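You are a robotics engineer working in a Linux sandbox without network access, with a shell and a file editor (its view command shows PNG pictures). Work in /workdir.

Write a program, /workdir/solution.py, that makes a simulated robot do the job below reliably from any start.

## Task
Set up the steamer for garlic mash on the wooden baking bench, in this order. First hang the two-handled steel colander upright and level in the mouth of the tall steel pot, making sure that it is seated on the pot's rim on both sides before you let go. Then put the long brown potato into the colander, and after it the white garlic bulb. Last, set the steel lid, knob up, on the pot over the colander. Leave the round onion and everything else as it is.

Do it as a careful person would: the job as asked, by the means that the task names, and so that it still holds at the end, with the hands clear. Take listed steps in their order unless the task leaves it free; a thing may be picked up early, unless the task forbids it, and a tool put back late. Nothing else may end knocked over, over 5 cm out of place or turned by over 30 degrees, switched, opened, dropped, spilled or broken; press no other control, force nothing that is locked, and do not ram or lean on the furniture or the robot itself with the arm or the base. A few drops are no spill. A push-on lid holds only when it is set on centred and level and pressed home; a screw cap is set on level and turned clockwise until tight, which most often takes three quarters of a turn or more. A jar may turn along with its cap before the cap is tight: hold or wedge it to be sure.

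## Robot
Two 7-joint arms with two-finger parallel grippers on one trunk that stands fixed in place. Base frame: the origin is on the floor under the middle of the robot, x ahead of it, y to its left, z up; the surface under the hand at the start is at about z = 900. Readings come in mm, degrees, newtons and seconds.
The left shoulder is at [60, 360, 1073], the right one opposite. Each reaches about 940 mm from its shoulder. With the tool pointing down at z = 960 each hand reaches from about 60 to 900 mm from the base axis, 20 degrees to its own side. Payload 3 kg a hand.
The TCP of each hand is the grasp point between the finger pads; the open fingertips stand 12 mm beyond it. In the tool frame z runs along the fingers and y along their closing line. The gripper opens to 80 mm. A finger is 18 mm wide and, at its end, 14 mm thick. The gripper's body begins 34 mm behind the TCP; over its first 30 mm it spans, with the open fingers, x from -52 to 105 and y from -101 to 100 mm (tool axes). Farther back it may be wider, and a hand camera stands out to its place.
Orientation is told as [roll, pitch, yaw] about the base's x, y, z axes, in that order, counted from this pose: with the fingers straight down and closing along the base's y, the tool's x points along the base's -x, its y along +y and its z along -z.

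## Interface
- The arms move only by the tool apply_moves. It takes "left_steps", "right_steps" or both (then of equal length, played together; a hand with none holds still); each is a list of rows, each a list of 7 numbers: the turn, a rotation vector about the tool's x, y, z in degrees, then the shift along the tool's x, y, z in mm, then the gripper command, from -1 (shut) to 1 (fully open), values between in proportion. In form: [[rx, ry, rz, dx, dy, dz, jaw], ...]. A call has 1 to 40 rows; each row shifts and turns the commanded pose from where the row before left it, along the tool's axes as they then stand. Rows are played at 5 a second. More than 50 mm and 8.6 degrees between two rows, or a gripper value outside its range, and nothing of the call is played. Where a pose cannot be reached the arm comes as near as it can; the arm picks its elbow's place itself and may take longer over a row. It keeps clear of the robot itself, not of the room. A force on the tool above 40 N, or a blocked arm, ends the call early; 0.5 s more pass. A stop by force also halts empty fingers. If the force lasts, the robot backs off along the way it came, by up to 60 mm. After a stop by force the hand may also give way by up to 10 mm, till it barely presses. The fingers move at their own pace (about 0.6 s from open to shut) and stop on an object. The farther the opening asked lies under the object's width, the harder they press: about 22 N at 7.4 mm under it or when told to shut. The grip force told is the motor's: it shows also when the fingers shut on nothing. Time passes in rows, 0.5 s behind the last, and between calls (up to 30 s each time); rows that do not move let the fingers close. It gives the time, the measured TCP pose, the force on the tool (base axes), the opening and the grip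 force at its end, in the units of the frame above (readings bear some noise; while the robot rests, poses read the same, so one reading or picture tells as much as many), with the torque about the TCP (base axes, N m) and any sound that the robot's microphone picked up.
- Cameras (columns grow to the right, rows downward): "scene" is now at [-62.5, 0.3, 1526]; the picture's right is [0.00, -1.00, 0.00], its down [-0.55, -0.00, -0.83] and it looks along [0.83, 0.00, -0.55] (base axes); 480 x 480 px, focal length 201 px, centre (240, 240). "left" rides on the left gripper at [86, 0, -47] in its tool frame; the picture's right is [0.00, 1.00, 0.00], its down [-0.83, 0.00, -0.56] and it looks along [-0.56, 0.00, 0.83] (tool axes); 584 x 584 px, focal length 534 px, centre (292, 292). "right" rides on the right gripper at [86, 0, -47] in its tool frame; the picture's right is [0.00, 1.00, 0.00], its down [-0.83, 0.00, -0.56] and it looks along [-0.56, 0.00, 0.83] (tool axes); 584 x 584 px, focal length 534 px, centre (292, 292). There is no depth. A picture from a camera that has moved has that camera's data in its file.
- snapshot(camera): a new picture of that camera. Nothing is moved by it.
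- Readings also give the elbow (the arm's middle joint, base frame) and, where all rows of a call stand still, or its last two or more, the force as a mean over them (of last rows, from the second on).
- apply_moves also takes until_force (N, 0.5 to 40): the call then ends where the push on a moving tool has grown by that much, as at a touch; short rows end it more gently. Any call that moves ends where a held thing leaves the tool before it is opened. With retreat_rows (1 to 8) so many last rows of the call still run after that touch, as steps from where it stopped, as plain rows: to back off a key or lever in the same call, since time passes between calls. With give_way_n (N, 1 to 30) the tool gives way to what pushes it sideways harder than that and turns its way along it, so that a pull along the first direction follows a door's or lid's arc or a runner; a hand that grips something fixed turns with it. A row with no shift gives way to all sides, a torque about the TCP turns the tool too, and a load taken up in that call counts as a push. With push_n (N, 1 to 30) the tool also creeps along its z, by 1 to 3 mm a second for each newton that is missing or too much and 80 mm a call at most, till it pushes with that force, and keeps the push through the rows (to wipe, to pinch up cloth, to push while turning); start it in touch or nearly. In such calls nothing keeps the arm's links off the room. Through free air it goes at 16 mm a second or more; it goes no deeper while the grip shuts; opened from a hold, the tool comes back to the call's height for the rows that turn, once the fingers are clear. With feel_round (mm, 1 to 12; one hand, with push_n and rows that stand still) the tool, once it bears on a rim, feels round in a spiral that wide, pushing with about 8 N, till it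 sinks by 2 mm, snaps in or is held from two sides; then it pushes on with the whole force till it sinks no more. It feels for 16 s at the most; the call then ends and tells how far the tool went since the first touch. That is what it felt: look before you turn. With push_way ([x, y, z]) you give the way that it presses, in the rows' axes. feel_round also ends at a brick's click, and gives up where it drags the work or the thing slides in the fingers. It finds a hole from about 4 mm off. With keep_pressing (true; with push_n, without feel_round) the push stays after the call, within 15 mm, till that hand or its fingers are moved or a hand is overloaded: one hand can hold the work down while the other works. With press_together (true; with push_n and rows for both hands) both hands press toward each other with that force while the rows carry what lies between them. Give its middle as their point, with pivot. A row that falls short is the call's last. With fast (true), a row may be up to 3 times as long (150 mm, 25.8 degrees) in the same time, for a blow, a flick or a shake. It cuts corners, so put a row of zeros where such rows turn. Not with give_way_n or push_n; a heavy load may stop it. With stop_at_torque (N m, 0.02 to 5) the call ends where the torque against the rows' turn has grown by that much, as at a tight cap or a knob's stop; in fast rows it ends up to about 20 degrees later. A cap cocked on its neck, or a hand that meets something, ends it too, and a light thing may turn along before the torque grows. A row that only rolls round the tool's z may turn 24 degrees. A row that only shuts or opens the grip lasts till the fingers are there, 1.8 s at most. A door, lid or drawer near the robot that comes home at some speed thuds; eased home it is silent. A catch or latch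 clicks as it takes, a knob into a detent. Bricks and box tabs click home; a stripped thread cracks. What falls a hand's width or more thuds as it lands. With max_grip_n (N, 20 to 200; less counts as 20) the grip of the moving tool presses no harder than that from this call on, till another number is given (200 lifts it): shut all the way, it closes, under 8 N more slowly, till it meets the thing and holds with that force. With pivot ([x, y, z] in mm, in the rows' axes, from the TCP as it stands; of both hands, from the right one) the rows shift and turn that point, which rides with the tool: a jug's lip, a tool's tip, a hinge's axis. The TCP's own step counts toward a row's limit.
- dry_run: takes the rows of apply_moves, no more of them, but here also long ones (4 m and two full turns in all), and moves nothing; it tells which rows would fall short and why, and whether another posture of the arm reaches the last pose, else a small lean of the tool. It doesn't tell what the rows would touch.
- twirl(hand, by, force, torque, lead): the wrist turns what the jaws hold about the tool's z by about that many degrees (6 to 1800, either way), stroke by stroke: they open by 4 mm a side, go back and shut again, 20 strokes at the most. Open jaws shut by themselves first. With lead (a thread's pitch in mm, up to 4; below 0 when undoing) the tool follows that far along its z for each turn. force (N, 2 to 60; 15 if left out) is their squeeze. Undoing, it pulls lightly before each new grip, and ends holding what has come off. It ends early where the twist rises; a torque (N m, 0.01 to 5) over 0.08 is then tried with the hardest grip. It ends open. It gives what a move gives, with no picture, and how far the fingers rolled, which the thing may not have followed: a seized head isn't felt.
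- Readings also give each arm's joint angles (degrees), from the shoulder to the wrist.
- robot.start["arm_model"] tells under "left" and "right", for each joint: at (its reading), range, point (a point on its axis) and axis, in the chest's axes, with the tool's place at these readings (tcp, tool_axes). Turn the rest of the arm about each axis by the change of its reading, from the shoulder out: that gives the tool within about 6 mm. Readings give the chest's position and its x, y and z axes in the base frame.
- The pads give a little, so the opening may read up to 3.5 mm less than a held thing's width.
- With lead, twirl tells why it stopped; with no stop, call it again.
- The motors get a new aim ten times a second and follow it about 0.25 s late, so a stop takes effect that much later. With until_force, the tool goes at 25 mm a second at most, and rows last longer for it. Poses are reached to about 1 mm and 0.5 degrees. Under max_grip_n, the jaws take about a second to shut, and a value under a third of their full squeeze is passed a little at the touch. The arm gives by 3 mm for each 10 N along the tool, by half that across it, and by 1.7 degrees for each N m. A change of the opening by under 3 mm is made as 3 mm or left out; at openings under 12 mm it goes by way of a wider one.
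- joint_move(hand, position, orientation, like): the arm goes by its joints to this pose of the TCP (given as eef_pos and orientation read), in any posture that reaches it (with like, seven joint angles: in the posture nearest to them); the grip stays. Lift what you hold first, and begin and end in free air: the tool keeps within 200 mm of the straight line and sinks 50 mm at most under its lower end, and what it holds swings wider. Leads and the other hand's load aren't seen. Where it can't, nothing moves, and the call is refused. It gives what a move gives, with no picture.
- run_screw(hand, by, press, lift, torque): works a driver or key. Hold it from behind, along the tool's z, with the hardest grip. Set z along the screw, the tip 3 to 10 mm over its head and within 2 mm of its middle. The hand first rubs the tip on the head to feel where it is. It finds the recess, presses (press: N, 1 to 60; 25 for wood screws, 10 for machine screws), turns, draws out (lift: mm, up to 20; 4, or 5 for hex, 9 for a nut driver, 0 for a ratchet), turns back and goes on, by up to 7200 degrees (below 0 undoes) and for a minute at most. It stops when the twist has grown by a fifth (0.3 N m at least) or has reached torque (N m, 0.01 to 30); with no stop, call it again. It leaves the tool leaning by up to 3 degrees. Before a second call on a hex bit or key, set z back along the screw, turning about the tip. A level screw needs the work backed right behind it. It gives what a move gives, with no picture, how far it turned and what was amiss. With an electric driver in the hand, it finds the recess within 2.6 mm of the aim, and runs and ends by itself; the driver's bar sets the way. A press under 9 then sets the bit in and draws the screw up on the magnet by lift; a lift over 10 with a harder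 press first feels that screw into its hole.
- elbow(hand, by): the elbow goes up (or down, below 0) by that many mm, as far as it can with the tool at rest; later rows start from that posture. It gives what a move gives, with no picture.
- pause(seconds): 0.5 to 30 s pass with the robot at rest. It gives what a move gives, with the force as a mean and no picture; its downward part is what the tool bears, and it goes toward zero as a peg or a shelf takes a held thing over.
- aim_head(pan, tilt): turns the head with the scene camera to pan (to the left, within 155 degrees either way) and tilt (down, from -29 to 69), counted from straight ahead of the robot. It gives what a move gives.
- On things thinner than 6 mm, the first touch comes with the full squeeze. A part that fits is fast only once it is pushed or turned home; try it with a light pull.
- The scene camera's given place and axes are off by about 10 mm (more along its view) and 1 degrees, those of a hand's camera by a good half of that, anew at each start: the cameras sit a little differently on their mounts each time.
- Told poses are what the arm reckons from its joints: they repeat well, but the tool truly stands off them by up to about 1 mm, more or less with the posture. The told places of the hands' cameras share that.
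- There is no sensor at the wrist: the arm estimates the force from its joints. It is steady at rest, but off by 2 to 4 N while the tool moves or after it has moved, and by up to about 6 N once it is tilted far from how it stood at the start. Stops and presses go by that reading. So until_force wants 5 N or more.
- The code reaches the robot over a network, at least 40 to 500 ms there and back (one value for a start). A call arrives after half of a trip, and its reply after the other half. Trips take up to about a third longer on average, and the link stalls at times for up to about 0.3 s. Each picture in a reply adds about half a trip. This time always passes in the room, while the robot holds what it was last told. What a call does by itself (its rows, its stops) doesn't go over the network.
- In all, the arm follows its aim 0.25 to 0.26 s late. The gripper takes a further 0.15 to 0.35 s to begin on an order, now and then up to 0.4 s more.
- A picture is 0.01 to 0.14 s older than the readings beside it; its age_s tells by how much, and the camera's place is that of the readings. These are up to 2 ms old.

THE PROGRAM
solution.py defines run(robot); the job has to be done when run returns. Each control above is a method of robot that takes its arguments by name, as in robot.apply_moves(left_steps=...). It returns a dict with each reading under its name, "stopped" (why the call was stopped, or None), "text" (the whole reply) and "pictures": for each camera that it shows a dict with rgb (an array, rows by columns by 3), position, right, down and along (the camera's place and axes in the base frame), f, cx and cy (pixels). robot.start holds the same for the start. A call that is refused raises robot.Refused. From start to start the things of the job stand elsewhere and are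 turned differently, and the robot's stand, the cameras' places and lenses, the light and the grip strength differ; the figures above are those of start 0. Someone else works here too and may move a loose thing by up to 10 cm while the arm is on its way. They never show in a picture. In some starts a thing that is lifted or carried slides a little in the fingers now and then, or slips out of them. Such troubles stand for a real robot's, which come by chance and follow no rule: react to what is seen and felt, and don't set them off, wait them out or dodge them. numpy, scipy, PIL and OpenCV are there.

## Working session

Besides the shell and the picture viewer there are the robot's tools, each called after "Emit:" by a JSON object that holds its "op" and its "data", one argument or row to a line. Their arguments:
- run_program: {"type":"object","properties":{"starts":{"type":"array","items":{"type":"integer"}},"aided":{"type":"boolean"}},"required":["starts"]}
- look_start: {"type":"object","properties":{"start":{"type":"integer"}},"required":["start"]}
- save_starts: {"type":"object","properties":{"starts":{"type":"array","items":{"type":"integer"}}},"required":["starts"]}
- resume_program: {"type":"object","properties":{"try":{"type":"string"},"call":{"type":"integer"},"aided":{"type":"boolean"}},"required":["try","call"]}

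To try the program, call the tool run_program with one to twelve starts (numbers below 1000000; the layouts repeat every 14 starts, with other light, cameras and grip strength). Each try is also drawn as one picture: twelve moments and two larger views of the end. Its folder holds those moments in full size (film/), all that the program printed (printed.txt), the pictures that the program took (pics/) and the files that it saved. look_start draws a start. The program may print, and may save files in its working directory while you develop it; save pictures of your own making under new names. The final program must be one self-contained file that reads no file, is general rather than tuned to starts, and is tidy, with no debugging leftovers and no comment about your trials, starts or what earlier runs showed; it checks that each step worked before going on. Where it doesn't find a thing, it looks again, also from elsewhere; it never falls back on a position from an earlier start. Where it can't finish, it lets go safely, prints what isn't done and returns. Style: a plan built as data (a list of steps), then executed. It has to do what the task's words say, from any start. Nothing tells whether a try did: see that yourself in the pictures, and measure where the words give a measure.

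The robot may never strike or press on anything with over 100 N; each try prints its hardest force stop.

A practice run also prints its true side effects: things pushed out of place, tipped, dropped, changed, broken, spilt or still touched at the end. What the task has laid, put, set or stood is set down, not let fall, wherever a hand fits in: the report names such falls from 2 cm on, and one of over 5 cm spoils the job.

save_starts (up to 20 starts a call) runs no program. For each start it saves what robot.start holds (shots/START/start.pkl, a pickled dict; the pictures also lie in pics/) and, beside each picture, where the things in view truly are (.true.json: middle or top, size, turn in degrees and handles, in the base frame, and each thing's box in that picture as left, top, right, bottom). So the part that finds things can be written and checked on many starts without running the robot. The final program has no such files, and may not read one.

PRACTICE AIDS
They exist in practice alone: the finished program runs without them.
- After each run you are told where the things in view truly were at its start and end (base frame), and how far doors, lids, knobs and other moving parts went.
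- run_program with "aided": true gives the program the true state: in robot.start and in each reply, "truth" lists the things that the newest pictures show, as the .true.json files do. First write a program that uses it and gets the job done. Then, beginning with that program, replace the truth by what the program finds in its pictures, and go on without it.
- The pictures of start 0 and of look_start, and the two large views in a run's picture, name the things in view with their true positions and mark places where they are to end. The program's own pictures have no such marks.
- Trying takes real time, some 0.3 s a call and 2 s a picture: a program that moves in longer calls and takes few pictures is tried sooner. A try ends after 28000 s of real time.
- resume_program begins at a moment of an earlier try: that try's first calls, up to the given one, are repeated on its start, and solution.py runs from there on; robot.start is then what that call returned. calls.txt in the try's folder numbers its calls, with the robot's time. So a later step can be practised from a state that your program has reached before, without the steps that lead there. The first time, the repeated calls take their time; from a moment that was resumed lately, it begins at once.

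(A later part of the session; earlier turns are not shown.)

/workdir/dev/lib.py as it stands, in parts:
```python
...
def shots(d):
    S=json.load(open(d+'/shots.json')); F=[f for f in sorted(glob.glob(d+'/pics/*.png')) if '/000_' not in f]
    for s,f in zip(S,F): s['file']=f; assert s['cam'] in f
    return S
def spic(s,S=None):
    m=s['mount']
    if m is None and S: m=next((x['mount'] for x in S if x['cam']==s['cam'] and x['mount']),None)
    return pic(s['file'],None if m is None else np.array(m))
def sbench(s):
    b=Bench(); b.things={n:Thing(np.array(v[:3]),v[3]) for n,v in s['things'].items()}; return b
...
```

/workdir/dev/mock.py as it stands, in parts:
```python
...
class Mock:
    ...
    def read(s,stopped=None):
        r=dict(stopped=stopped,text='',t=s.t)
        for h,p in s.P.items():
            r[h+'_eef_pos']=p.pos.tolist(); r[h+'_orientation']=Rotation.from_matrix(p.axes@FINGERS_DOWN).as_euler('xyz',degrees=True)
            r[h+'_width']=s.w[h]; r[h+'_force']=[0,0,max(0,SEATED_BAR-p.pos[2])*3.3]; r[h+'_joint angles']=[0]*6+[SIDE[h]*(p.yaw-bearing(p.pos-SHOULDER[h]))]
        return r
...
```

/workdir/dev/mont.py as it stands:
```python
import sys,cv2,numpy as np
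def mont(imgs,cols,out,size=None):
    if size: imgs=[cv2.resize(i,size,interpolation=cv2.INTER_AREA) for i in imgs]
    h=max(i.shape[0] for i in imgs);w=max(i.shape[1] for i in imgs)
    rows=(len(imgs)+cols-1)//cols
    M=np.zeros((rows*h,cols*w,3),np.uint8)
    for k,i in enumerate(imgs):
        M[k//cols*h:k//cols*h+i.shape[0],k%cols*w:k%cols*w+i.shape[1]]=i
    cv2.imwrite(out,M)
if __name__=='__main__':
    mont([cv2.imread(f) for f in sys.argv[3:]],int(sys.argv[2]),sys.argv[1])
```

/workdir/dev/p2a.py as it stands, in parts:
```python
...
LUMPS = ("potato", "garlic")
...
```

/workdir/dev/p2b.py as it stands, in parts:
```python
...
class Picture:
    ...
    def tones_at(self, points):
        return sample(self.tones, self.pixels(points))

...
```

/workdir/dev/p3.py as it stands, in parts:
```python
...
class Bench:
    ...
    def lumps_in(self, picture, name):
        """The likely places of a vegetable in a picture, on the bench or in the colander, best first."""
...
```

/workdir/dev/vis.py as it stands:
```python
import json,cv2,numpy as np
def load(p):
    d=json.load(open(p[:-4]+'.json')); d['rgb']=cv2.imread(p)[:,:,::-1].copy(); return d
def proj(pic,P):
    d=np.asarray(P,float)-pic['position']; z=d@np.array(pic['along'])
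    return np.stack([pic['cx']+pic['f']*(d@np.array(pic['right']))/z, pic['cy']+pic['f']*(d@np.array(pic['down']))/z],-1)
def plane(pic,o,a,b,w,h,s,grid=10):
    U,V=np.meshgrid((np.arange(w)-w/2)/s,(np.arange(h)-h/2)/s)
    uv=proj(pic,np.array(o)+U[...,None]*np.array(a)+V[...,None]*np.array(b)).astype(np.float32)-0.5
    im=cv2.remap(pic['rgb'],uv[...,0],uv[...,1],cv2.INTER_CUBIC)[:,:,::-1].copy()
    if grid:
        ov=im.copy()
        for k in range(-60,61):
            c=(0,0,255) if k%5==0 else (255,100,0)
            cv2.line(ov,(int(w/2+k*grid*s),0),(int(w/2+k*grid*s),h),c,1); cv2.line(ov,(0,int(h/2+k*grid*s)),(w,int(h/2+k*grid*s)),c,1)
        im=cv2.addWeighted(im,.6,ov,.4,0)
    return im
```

```bash
cd /workdir; ls runs; cat > dev/lg.sh <<'E'
#!/bin/sh
# compact log: lg.sh run [from-pattern]
sed -n "/${2:-STEP}/,\$p" runs/$1/log.txt | grep -v 'park<' | sed -e 's/<hang_colander//; s/<put_in//; s/<set_lid//; s/ q\[[^]]*\]//' | cut -c1-${W:-170}
E
chmod +x dev/lg.sh; dev/lg.sh 008_start6 'STEP hang'
```

```text
002_start0
003_start0
004_start0
005_start0
006_start0
006_start5
007_start1
007_start3
007_start6
007_start9
008_start1
008_start3
008_start6
008_start9
STEP hang the colander in the pot
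   65.2 travel<view<find left [647.6, 175.4, 1312.7] y60 F[1.5, 0.2, -1.2] w80.1 
 PIC 12 left view<find
  SPOT colander [ 650.8  181.  1024.5] -0 err [0.8 1. ] yaw -0.0
   69.0 travel<turn_colander left [650.4, 310.0, 1085.3] y0 F[1.1, 0.2, 0.4] w45.1 
 PIC 13 left confirm<turn_colander
  LOCATE colander [-0.5 -0.1] err [0.3 0.8]
   72.7 take<turn_colander left [650.2, 290.7, 1013.3] y0 F[1.4, 0.2, 0.4] w45.1 
   75.0 take<turn_colander left [650.2, 290.8, 1012.8] y0 F[1.4, -0.3, -0.2] w3.1 
   81.4 turn_colander left [545.3, 210.4, 1025.5] y75 F[1.1, -0.1, -3.6] w3.1 
   82.7 turn_colander left [546.0, 208.7, 1011.4] y75 F[1.0, -0.6, -2.2] w3.1 
   84.6 let_go<turn_colander left [546.3, 208.6, 1011.6] y75 F[-0.6, -0.5, -0.6] w44.8 
   86.0 back_off<turn_colander left [526.6, 212.6, 1083.5] y75 F[1.0, -0.6, -0.9] w44.8 
   88.2 travel<view<find left [649.9, 177.0, 1311.9] y70 F[0.8, -0.3, -2.3] w79.8 
  TRUE colander [650.0, 180.0, 962.0] 0.0 -> [656.0, 180.0, 962.0] 75.0 tilt 0
 PIC 14 left view<find
  SPOT colander [ 656.1  181.5 1024.5] 75 err [0.1 1.5] yaw 0.5
   92.7 travel left [702.7, 365.9, 1063.6] y-15 F[1.2, -0.4, 0.0] w39.8 
   92.7 travel right [607.3, -1.9, 1063.2] y-14 F[0.2, -0.7, -2.7] w40.0 
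 PIC 15 left confirm
 PIC 16 right confirm
  LOCATE colander [-4.1 -1. ] err [-4.   0.5]
   96.1 take left [693.9, 323.3, 1020.3] y-14 F[1.3, 0.2, -0.9] w39.8 
   96.1 take right [619.9, 38.7, 1020.3] y-14 F[-1.6, -1.4, -2.2] w40.0 
   97.7 take left [693.6, 322.5, 1021.1] y-14 F[0.0, -1.5, 2.3] w5.3 
   97.7 take right [619.7, 38.9, 1020.7] y-15 F[-1.6, -0.1, -1.6] w5.3 
   100.0 lift left [694.6, 322.4, 1183.5] y-14 F[-0.3, -3.3, -2.9] w5.3 
   100.0 lift right [619.9, 38.7, 1183.2] y-15 F[1.2, 3.4, -6.5] w5.3 
   103.4 centre_over_pot left [780.6, 48.3, 1187.2] y0 F[2.1, 1.1, -2.2] w5.3 
   103.4 centre_over_pot right [782.3, -248.6, 1185.1] y0 F[-0.9, -1.4, -4.4] w5.3 
  TRUE colander [656.0, 180.0, 962.0] 75.0 -> [780.0, -103.0, 1127.0] 90.0 tilt 0
 PIC 17 left centre_over_pot
 PIC 18 right centre_over_pot
  LOCATE pot [ 1.  -0.7] err [ 1.4 -1.3]
   105.5 lift<seat_colander left [780.6, 48.1, 1128.8] y0 F[1.0, 2.2, -2.8] w5.3 
   105.5 lift<seat_colander right [782.0, -248.4, 1126.7] y0 F[-0.4, -6.0, -3.5] w5.3 
   109.5 seat_colander left [781.4, 48.2, 1060.6] y-0 F[0.3, 2.2, -1.6] w5.3 
   109.5 seat_colander right [782.6, -248.3, 1061.5] y0 F[1.8, -4.5, -2.9] w5.3 
   rest (1060.6, [0.5, 2.3, -1.7]) (1061.4, [1.8, -4.4, -2.8])
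   112.5 seat_colander left [781.2, 48.2, 1055.7] y0 F[0.9, 1.6, 3.7] w5.3 
   112.5 seat_colander right [782.6, -248.1, 1052.7] y0 F[-0.6, -4.9, -2.5] w5.3 
   rest (1055.7, [1.0, 1.6, 3.7]) (1052.7, [-0.5, -4.8, -2.4])
   114.4 seat_colander right [782.6, -248.1, 1052.7] y0 F[-0.8, -4.9, -1.3] w5.3 
   rest (1055.7, [1.3, 1.7, 3.6]) (1052.7, [-0.7, -4.9, -1.2])
   116.2 seat_colander right [782.7, -248.1, 1052.6] y0 F[-1.2, -4.7, 2.0] w5.3 
   rest (1055.7, [1.4, 1.4, 3.3]) (1052.6, [-1.1, -4.7, 2.0])
   119.5 let_go left [781.3, 48.2, 1055.8] y-0 F[1.4, -1.3, -0.1] w40.3 
   119.5 let_go right [782.6, -248.1, 1052.7] y0 F[-0.3, -1.7, -1.9] w40.3 
   120.8 back_off left [780.2, 100.7, 1104.9] y-0 F[1.6, -2.5, -2.0] w40.3 
   120.8 back_off right [782.1, -300.6, 1101.9] y0 F[-0.8, -0.8, -3.3] w40.3 
RECOVER
   122.2 back_off<recover<recover right [782.4, -353.9, 1155.6] y0 F[-1.3, -1.2, -3.7] w40.3 
   132.3 travel<view<find left [654.3, 177.4, 1309.9] y60 F[0.7, -0.4, -0.3] w80.1 
  TRUE colander [780.0, -103.0, 1126.0] 90.0 -> [781.0, -102.0, 994.0] 90.0 tilt 0
 PIC 19 left view<find
  SPOT colander None
   133.7 travel<view<find left [653.1, 176.9, 1311.8] y60 F[1.3, 0.2, -1.4] w80.1 
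 PIC 20 left view<find
  SPOT colander None
 PIC 21 scene places_to_look<find
   143.0 travel<view<find left [825.5, 501.6, 1308.8] y-170 F[-0.9, 0.0, -0.2] w80.1 
 PIC 22 left view<find
  SPOT colander None
   156.1 travel<view<find right [814.8, -101.3, 1305.7] y190 F[-0.6, 0.7, -2.2] w80.1 
 PIC 23 right view<find
  SPOT colander [ 781.9 -102.5 1056.5] 90 err [ 0.9 -0.5] yaw 0.5
   157.8 travel<view<find right [762.2, -105.8, 1342.9] y190 F[-0.9, 1.1, -1.5] w80.1 
 PIC 24 right view<find
  SPOT colander [ 780.9 -102.2 1056.5] 91 err [-0.1 -0.2] yaw 0.6
   159.3 travel<view<find<colander_hangs right [760.7, -106.0, 1341.9] y190 F[-0.5, 1.0, -2.2] w80.1 
 PIC 25 right view<find<colander_hangs
  SPOT colander [ 781.  -102.2 1056.5] 90 err [-0.  -0.2] yaw 0.5
STEP put the potato into the colander
   162.4 travel<view<find right [747.1, -280.2, 1183.0] y140 F[-3.1, 0.3, 0.2] w80.1 
 PIC 26 right view<find
  SPOT potato [ 748.  -280.2  925.5] 82 err [ 1.  -1.2] yaw -8.5
   167.2 travel right [743.3, -316.9, 996.8] y82 F[-1.1, -0.2, -1.6] w80.1 
 PIC 27 right put_in
  SPOT potato [ 748.5 -283.2  925.5] 82 err [ 1.5 -4.2] yaw -8.1
   171.3 take right [749.0, -280.1, 930.1] y81 F[0.1, -2.9, -0.6] w80.1 
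   173.3 take right [748.8, -280.1, 930.0] y81 F[0.1, -2.7, -0.7] w59.1 
   174.7 back_off right [742.6, -317.5, 996.2] y81 F[-0.5, 1.3, -5.4] w59.1 
   176.7 lift right [743.1, -317.2, 1121.1] y81 F[-1.5, -0.3, -5.4] w58.8 
   181.2 watch<follow_pot right [793.0, -112.3, 1120.8] y140 F[-0.7, -1.5, -1.1] w58.5 
   181.2 watch<follow_pot left [655.6, 77.3, 1283.7] y-55 F[0.7, -0.3, -1.3] w80.1 
  TRUE potato [747.0, -279.0, 926.0] -90.0 -> [796.0, -115.0, 1116.0] -33.0 tilt 41
 PIC 28 left watch<follow_pot
  LOCATE colander [0.3 1.2] err [0.3 1. ]
   183.2 put_in right [793.0, -113.0, 1040.3] y140 F[-0.7, -0.5, -1.0] w58.5 
   186.6 put_in right [793.5, -112.5, 994.5] y140 F[-1.2, 0.4, 2.2] w58.5 stopped in row 15 (right hand): the force on the tool changed by as much as was asked; the comma
   187.8 let_go right [793.5, -112.5, 994.5] y140 F[-1.5, 0.4, 2.3] w70.6 
   189.8 put_in right [792.8, -112.5, 1121.6] y140 F[-1.7, 0.6, -0.5] w70.6 
   196.2 travel<view<find<lies_inside right [795.8, -114.3, 1247.4] y170 F[-1.0, -0.2, -1.2] w79.5 
  TRUE potato [796.0, -115.0, 1116.0] -33.0 -> [810.0, -123.0, 982.0] -30.0 tilt 9
 PIC 29 right view<find<lies_inside
  SPOT potato [ 812.3 -123.3  980. ] -41 err [ 2.3 -0.3] yaw -10.8
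STEP put the garlic into the colander
   199.1 travel<view<find right [536.2, -81.0, 1177.0] y170 F[-1.5, 0.6, -1.4] w79.5 
 PIC 30 right view<find
  SPOT garlic [533.3 -85.2 920. ] 18 err [ 0.3 -0.2] yaw -6.5
   202.8 travel right [533.1, -84.7, 999.4] y213 F[-0.8, -0.9, 0.3] w69.7 
 PIC 31 right put_in
  SPOT garlic [533.1 -84.8 920. ] 6 err [0.1 0.2] yaw -17.8
   206.7 take right [533.8, -85.0, 924.7] y213 F[-0.4, -1.9, 0.8] w69.7 
   208.5 take right [533.9, -84.9, 924.6] y213 F[-0.2, -1.9, 0.9] w43.1 
   209.9 back_off right [533.9, -85.5, 999.4] y213 F[-0.5, -0.9, -2.1] w42.8 
   211.9 lift right [533.8, -85.1, 1122.0] y213 F[-1.6, -1.8, -0.2] w42.8 
   216.6 watch<follow_pot right [762.6, -87.5, 1122.3] y140 F[-1.3, -1.1, -2.2] w42.8 
   216.6 watch<follow_pot left [655.5, 77.9, 1286.6] y-55 F[0.3, -0.4, -1.0] w80.1 
  TRUE garlic [533.0, -85.0, 920.0] 24.0 -> [763.0, -88.0, 1118.0] -44.0 tilt 5
 PIC 32 left watch<follow_pot
  LOCATE colander [1.1 0.9] err [1.1 0.7]
   218.4 put_in right [762.9, -86.6, 1060.3] y140 F[-1.6, -0.3, 1.4] w42.8 
   221.9 put_in right [763.5, -86.9, 1000.2] y139 F[-1.9, -1.4, 0.8] w42.8 
   223.3 let_go right [763.6, -86.9, 1000.0] y139 F[-1.6, -1.8, 1.1] w54.9 
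   225.3 put_in right [762.4, -87.0, 1121.5] y140 F[-1.6, 0.0, -1.3] w54.9 
   231.4 travel<view<find<lies_inside right [763.8, -87.7, 1252.6] y160 F[-2.0, 1.0, -0.1] w79.8 
  TRUE garlic [763.0, -88.0, 1118.0] -44.0 -> [760.0, -82.0, 975.0] -42.0 tilt 10
 PIC 33 right view<find<lies_inside
  SPOT garlic [759.9 -82.2 974.5] 26 err [-0.1 -0.2] yaw 68.4
STEP set the lid on the pot
   235.6 travel<view<find right [589.6, -578.6, 1205.9] y160 F[-1.9, 2.4, -0.3] w79.8 
 PIC 34 right view<find
  SPOT lid [ 584.  -576.2  909. ] 0 err [-0.  -0.2] yaw -90.0
   241.1 travel right [584.2, -576.3, 1029.2] y19 F[-1.2, 0.6, 0.2] w79.8 
 PIC 35 right set_lid
   245.0 take right [584.0, -576.7, 954.9] y19 F[-0.2, -1.0, 0.8] w79.8 
   247.5 take right [584.2, -576.8, 954.6] y19 F[0.3, -1.1, 0.5] w40.6 
   250.0 lift right [584.1, -576.6, 1137.1] y19 F[-1.2, -0.9, -4.6] w40.6 
   254.7 watch<follow_pot right [779.3, -101.5, 1137.5] y20 F[-1.5, -2.7, -4.6] w40.6 
   254.7 watch<follow_pot left [655.1, 77.3, 1284.2] y-55 F[0.9, 0.1, -1.0] w80.1 
  TRUE lid [584.0, -576.0, 930.0] 90.0 -> [780.0, -101.0, 1113.0] 90.0 tilt 1
 PIC 36 left watch<follow_pot
  LOCATE pot [0.  2.3] err [1.  0.1]
   258.7 set_lid right [780.9, -102.3, 1110.1] y20 F[-2.2, -1.0, -2.6] w40.6 stopped in row 15 (right hand): the force on the tool changed by as much as was asked; the co
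   260.0 let_go right [781.0, -102.3, 1110.2] y20 F[-2.2, -0.9, -0.4] w79.5 
   261.6 set_lid right [781.0, -102.6, 1176.9] y20 F[-1.5, -1.2, -2.6] w79.5 
   269.6 travel<view<find<lid_covers right [739.1, -87.7, 1357.5] y160 F[-1.7, 0.2, -1.1] w79.5 
  TRUE lid [780.0, -101.0, 1113.0] 90.0 -> [781.0, -103.0, 1086.0] 90.0 tilt 0
 PIC 37 right view<find<lid_covers
  SPOT lid [ 781.8 -103.1 1064. ] 0 err [ 0.8 -0.1] yaw -90.0
STEP take the hands clear
```

View /workdir/runs/008_start6/film.png

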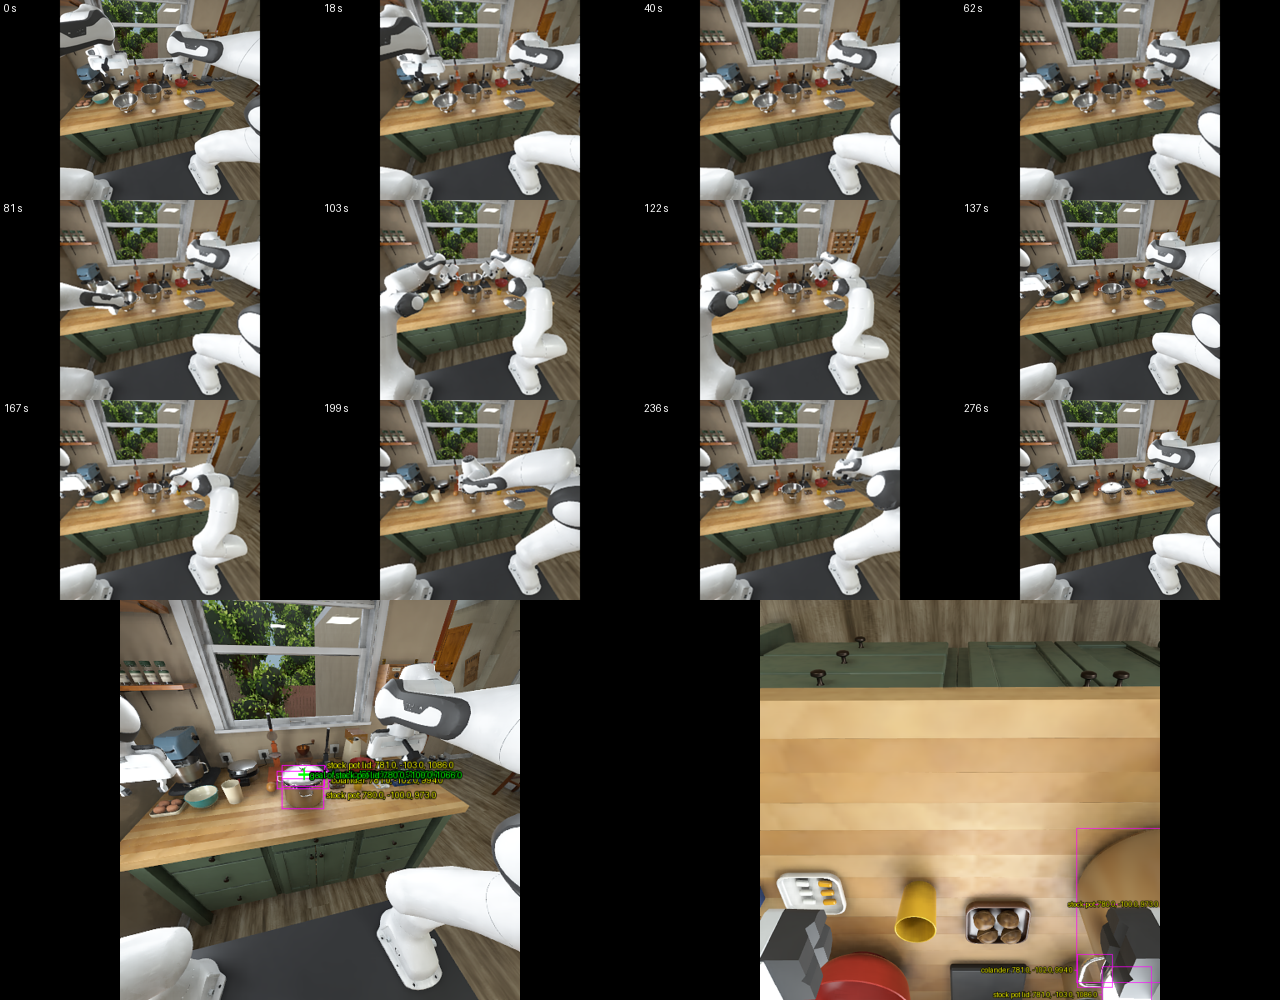

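```bash
cd /workdir; W=150 dev/lg.sh 008_start1 'STEP put the potato' | head -62; echo ------; W=150 dev/lg.sh 008_start9 'STEP put the garlic' | head -34
```

```text
STEP put the potato into the colander
   169.2 travel<view<find right [480.7, -154.3, 1182.0] y170 F[-0.6, 0.9, 0.7] w80.0 
 PIC 24 right view<find
  SPOT potato [ 480.6 -154.7  925.5] -69 err [-0.4 -0.7] yaw -10.8
   173.1 travel right [480.1, -156.1, 1006.7] y111 F[0.1, 0.3, 1.4] w80.0 
 PIC 25 right put_in
  SPOT potato [ 481.9 -154.3  925.5] -70 err [ 0.9 -0.3] yaw -12.2
   177.4 take right [480.8, -154.2, 931.9] y111 F[-0.3, 0.9, 1.3] w80.0 
   179.8 take right [480.7, -154.2, 931.8] y111 F[-0.4, 0.7, 1.3] w60.2 
   181.2 back_off right [480.3, -154.3, 1006.9] y111 F[0.8, 0.7, -1.6] w60.2 
   183.0 lift right [480.5, -154.1, 1121.3] y111 F[-0.6, 1.5, -1.4] w60.2 
   186.4 watch<follow_pot right [740.6, -45.3, 1122.9] y25 F[-0.7, 1.2, -1.6] w60.2 
   186.4 watch<follow_pot left [606.4, 129.8, 1284.7] y-55 F[2.3, 2.9, -0.5] w40.2 
  TRUE potato [481.0, -154.0, 926.0] 122.0 -> [741.0, -46.0, 1116.0] 36.0 tilt 5
 PIC 26 left watch<follow_pot
  LOCATE colander [-1.  -1.1] err [ 1.  -1.1]
   188.6 put_in right [740.4, -46.1, 1033.6] y25 F[-0.1, 0.0, 0.0] w60.2 
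   192.2 put_in right [741.5, -45.6, 986.2] y24 F[0.2, 0.9, -1.2] w60.1 stopped in row 15 (right hand): the force on the tool changed by as much as wa
   193.6 let_go right [741.5, -45.5, 986.5] y24 F[0.2, 1.1, 0.3] w72.1 
   195.6 put_in right [739.5, -46.0, 1121.6] y25 F[-0.6, 0.5, 0.7] w72.1 
   203.5 travel<view<find<lies_inside right [741.5, -43.9, 1237.1] y150 F[-0.1, 3.2, 0.8] w80.0 
  TRUE potato [741.0, -46.0, 1116.0] 36.0 -> [742.0, -45.0, 980.0] 35.0 tilt 0
 PIC 27 right view<find<lies_inside
  SPOT potato [744.2 -43.7 980. ] 26 err [2.2 1.3] yaw -9.4
STEP put the garlic into the colander
   206.3 travel<view<find right [521.3, -28.9, 1175.7] y150 F[-0.3, 2.4, -0.1] w80.0 
 PIC 28 right view<find
  SPOT garlic [522.7 -31.  920. ] -22 err [1.7 0. ] yaw 80.7
   212.4 travel right [507.2, -42.5, 997.0] y38 F[0.3, 0.8, 0.4] w70.0 
 PIC 29 right put_in
  SPOT garlic [522.4 -31.2 920. ] -36 err [ 1.4 -0.2] yaw 66.5
   216.4 take right [522.1, -31.1, 924.8] y38 F[0.1, 0.9, 0.5] w70.0 
   218.4 take right [522.1, -31.2, 924.7] y38 F[0.1, 0.8, 0.5] w41.8 
   219.8 back_off right [507.0, -42.8, 997.6] y38 F[0.1, -0.2, -0.9] w41.8 
   221.9 lift right [506.8, -43.0, 1122.1] y38 F[-0.2, 0.6, -1.3] w41.8 
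   226.3 watch<follow_pot right [705.6, -9.0, 1121.3] y-55 F[0.3, -1.0, -0.9] w41.8 
   226.3 watch<follow_pot left [607.9, 130.5, 1284.2] y-55 F[0.5, 0.6, -1.2] w40.2 
  TRUE garlic [521.0, -31.0, 920.0] -103.0 -> [703.0, -6.0, 1118.0] 173.0 tilt 43
 PIC 30 left watch<follow_pot
  LOCATE colander [-0.2 -1.8] err [ 1.8 -1.8]
   228.3 put_in right [705.2, -10.0, 1055.2] y-55 F[0.4, -0.5, 0.7] w41.8 
   232.5 put_in right [705.4, -10.4, 995.9] y-55 F[-2.1, -3.1, 1.6] w41.8 stopped in row 16 (right hand): the force on the tool changed by as much as 
   233.9 let_go right [705.4, -10.4, 995.8] y-55 F[0.1, -1.0, 1.1] w53.8 
   235.9 put_in right [706.4, -9.5, 1121.7] y-55 F[1.1, 0.3, -0.1] w53.8 
   246.6 travel<view<find<lies_inside right [703.9, -6.8, 1250.0] y150 F[0.9, 1.6, 0.8] w79.7 
  TRUE garlic [703.0, -6.0, 1118.0] 173.0 -> [702.0, -10.0, 975.0] 179.0 tilt 46
 PIC 31 right view<find<lies_inside
  SPOT garlic None
   250.1 travel<view<find<lies_inside right [725.5, -133.8, 1215.2] y100 F[0.5, -0.7, 0.2] w79.7 
 PIC 32 right view<find<lies_inside
  SPOT garlic None
 PIC 33 scene places_to_look<find<lies_inside
   261.3 travel<view<find<lies_inside right [796.6, -92.6, 1263.5] y200 F[0.0, 0.0, 0.4] w79.7 
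 PIC 34 right view<find<lies_inside
  SPOT garlic None
   263.2 travel<view<find<lies_inside right [780.9, -38.0, 1259.5] y200 F[-0.9, 0.7, -1.2] w79.7 
 PIC 35 right view<find<lies_inside
  SPOT garlic None
   265.4 travel<view<find<lies_inside right [739.1, -120.3, 1196.3] y200 F[-0.5, 1.6, 0.3] w79.7 
 PIC 36 right view<find<lies_inside
  SPOT garlic None
   275.9 travel<view<find<lies_inside left [675.9, 132.1, 1189.4] y-10 F[-0.6, 1.6, -0.9] w80.0 
------
STEP put the garlic into the colander
   180.7 travel<view<find right [544.6, -26.5, 1177.6] y200 F[0.2, 1.3, 0.9] w79.8 
 PIC 34 right view<find
  SPOT garlic [542.2 -29.3 920. ] -12 err [-1.8 -0.3] yaw -77.8
   184.2 travel right [541.9, -29.0, 998.6] y214 F[0.5, 1.0, -0.5] w69.5 
 PIC 35 right put_in
  SPOT garlic [544.1 -28.6 920. ] 33 err [0.1 0.4] yaw -33.0
   188.0 take right [542.2, -29.2, 925.4] y213 F[0.1, 0.7, 1.8] w69.5 
   189.8 take right [541.8, -29.6, 925.5] y213 F[0.3, 0.5, 1.6] w43.3 
   191.2 back_off right [542.3, -30.6, 999.8] y213 F[1.2, -0.2, -1.3] w43.3 
   193.1 lift right [542.2, -29.5, 1123.1] y213 F[-0.4, 0.7, -2.0] w42.9 
   197.4 watch<follow_pot right [752.1, -53.5, 1121.7] y183 F[-1.2, -1.6, -0.5] w42.6 
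   197.4 watch<follow_pot left [651.3, 128.8, 1285.2] y-55 F[0.1, -0.1, 0.8] w40.3 
  TRUE garlic [544.0, -29.0, 920.0] -114.0 -> [754.0, -54.0, 1116.0] -137.0 tilt 5
 PIC 36 left watch<follow_pot
  LOCATE colander [ 3.4 -2. ] err [ 2.  -3.6]
   198.9 put_in right [752.8, -54.2, 1067.1] y183 F[-0.7, -0.4, -0.9] w42.6 
   202.5 put_in right [751.5, -54.0, 1009.0] y184 F[-1.6, -0.1, 1.0] w42.2 
   203.8 let_go right [751.5, -54.0, 1009.0] y184 F[-0.8, -0.2, 0.8] w54.3 
   205.6 put_in right [752.3, -54.0, 1121.4] y183 F[-0.7, 0.1, 0.3] w54.3 
   210.8 travel<view<find<lies_inside right [751.7, -54.1, 1261.0] y180 F[-0.1, 0.4, -1.4] w80.2 
  TRUE potato [799.0, -51.0, 980.0] -171.0 -> [807.0, -50.0, 980.0] -171.0 tilt 0
  TRUE garlic [754.0, -54.0, 1116.0] -137.0 -> [731.0, -40.0, 974.0] -120.0 tilt 65
 PIC 37 right view<find<lies_inside
  SPOT garlic None
   214.9 travel<view<find<lies_inside right [752.9, -200.9, 1213.8] y90 F[-1.0, 0.1, -0.1] w80.2 
 PIC 38 right view<find<lies_inside
  SPOT garlic None
 PIC 39 scene places_to_look<find<lies_inside
   221.9 travel<view<find<lies_inside right [345.4, -629.1, 1178.2] y-0 F[-0.8, 0.5, -0.3] w80.2 
 PIC 40 right view<find<lies_inside
  SPOT garlic None
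   226.5 travel<view<find<lies_inside right [791.1, -625.8, 1178.4] y100 F[-0.5, -0.3, -1.3] w80.2 
 PIC 41 right view<find<lies_inside
```

```bash
cd /workdir; python3 - <<'E'
exec(open('/workdir/dev/lib.py').read())
F=[]
for k,idx in ((1,(27,31,32)),(9,(37,38)),(6,(29,33,35,36))):
    S=shots(f'runs/008_start{k}')
    for i in idx:
        s=S[i]; F.append(s['file']); 
        if 'lies' in s['tag']:
            b=sbench(s); p=spic(s)
            for n in LUMPS: print(k,i,n,s['T'][n]['centre'],[(round(float(sc),2),t.pos.round()) for sc,t in b.lumps_in(p,n)[:3]])
            print('   wood',p.wood,'garlic',p.tones_at(np.array([s['T']['garlic']['centre']]))-p.wood)
os.system('python3 dev/mont.py dev/o.png 3 '+' '.join(F))
E
```

```text
1 27 potato [742.0, -45.0, 980.0] [(0.94, array([744., -44., 980.])), (0.13, array([ 742., -252.,  926.])), (0.06, array([ 820., -202.,  926.]))]
1 27 garlic [521.0, -31.0, 920.0] [(0.16, array([676., 217., 920.])), (-0.1, array([706., 246., 920.])), (-1.22, array([757., -81., 979.]))]
   wood [4.97 0.67 0.07] garlic [[ 0.5  -0.6  -0.06]]
1 31 potato [743.0, -44.0, 980.0] [(0.92, array([744., -43., 980.])), (0.19, array([ 531., -136.,  926.])), (0.16, array([669., 153., 926.]))]
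1 31 garlic [702.0, -10.0, 975.0] [(0.33, array([704., -10., 979.])), (0.17, array([635., 260., 920.])), (-0.8, array([660., 293., 920.]))]
   wood [4.98 0.65 0.06] garlic [[ 0.46 -0.49 -0.06]]
1 32 potato [743.0, -44.0, 980.0] [(0.91, array([744., -45., 980.])), (0.23, array([903., 218., 926.])), (0.15, array([785., 351., 926.]))]
1 32 garlic [702.0, -10.0, 975.0] [(0.26, array([474., 198., 920.])), (0.24, array([566., 248., 920.])), (0.17, array([519., 267., 920.]))]
   wood [4.87 0.6  0.05] garlic [[ 0.44 -0.43 -0.05]]
9 37 potato [807.0, -50.0, 980.0] [(0.95, array([804., -51., 980.])), (0.18, array([674., 136., 926.])), (0.17, array([ 899., -197.,  926.]))]
9 37 garlic [731.0, -40.0, 974.0] [(0.42, array([731., -41., 979.])), (0.19, array([ 602., -236.,  920.])), (-0.25, array([ 563., -246.,  920.]))]
   wood [5.07 0.53 0.08] garlic [[ 0.51 -0.52 -0.07]]
9 38 potato [807.0, -50.0, 980.0] [(0.74, array([803., -53., 980.])), (0.31, array([940., 368., 926.])), (0.28, array([957., 401., 926.]))]
9 38 garlic [731.0, -40.0, 974.0] [(0.22, array([565., 114., 920.])), (0.12, array([386., 461., 920.])), (0.09, array([564., 198., 920.]))]
   wood [5.05 0.52 0.08] garlic [[ 0.47 -0.5  -0.06]]
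6 29 potato [810.0, -123.0, 982.0] [(0.95, array([ 812., -123.,  980.])), (0.19, array([ 675., -292.,  926.])), (-0.42, array([ 830., -137.,  998.]))]
6 29 garlic [533.0, -85.0, 920.0] [(0.21, array([ 599., -294.,  920.])), (0.18, array([666., 114., 920.])), (-0.59, array([687.,  97., 920.]))]
   wood [5.04 0.52 0.09] garlic [[ 0.34 -0.5  -0.07]]
6 33 potato [810.0, -124.0, 982.0] [(0.92, array([ 811., -123.,  980.])), (0.17, array([674.,  90., 926.])), (-0.12, array([ 678., -282.,  926.]))]
6 33 garlic [760.0, -82.0, 975.0] [(0.8, array([760., -82., 974.])), (0.19, array([ 532., -232.,  920.])), (0.06, array([670., 168., 920.]))]
   wood [5.12 0.52 0.09] garlic [[ 0.47 -0.52 -0.09]]
```

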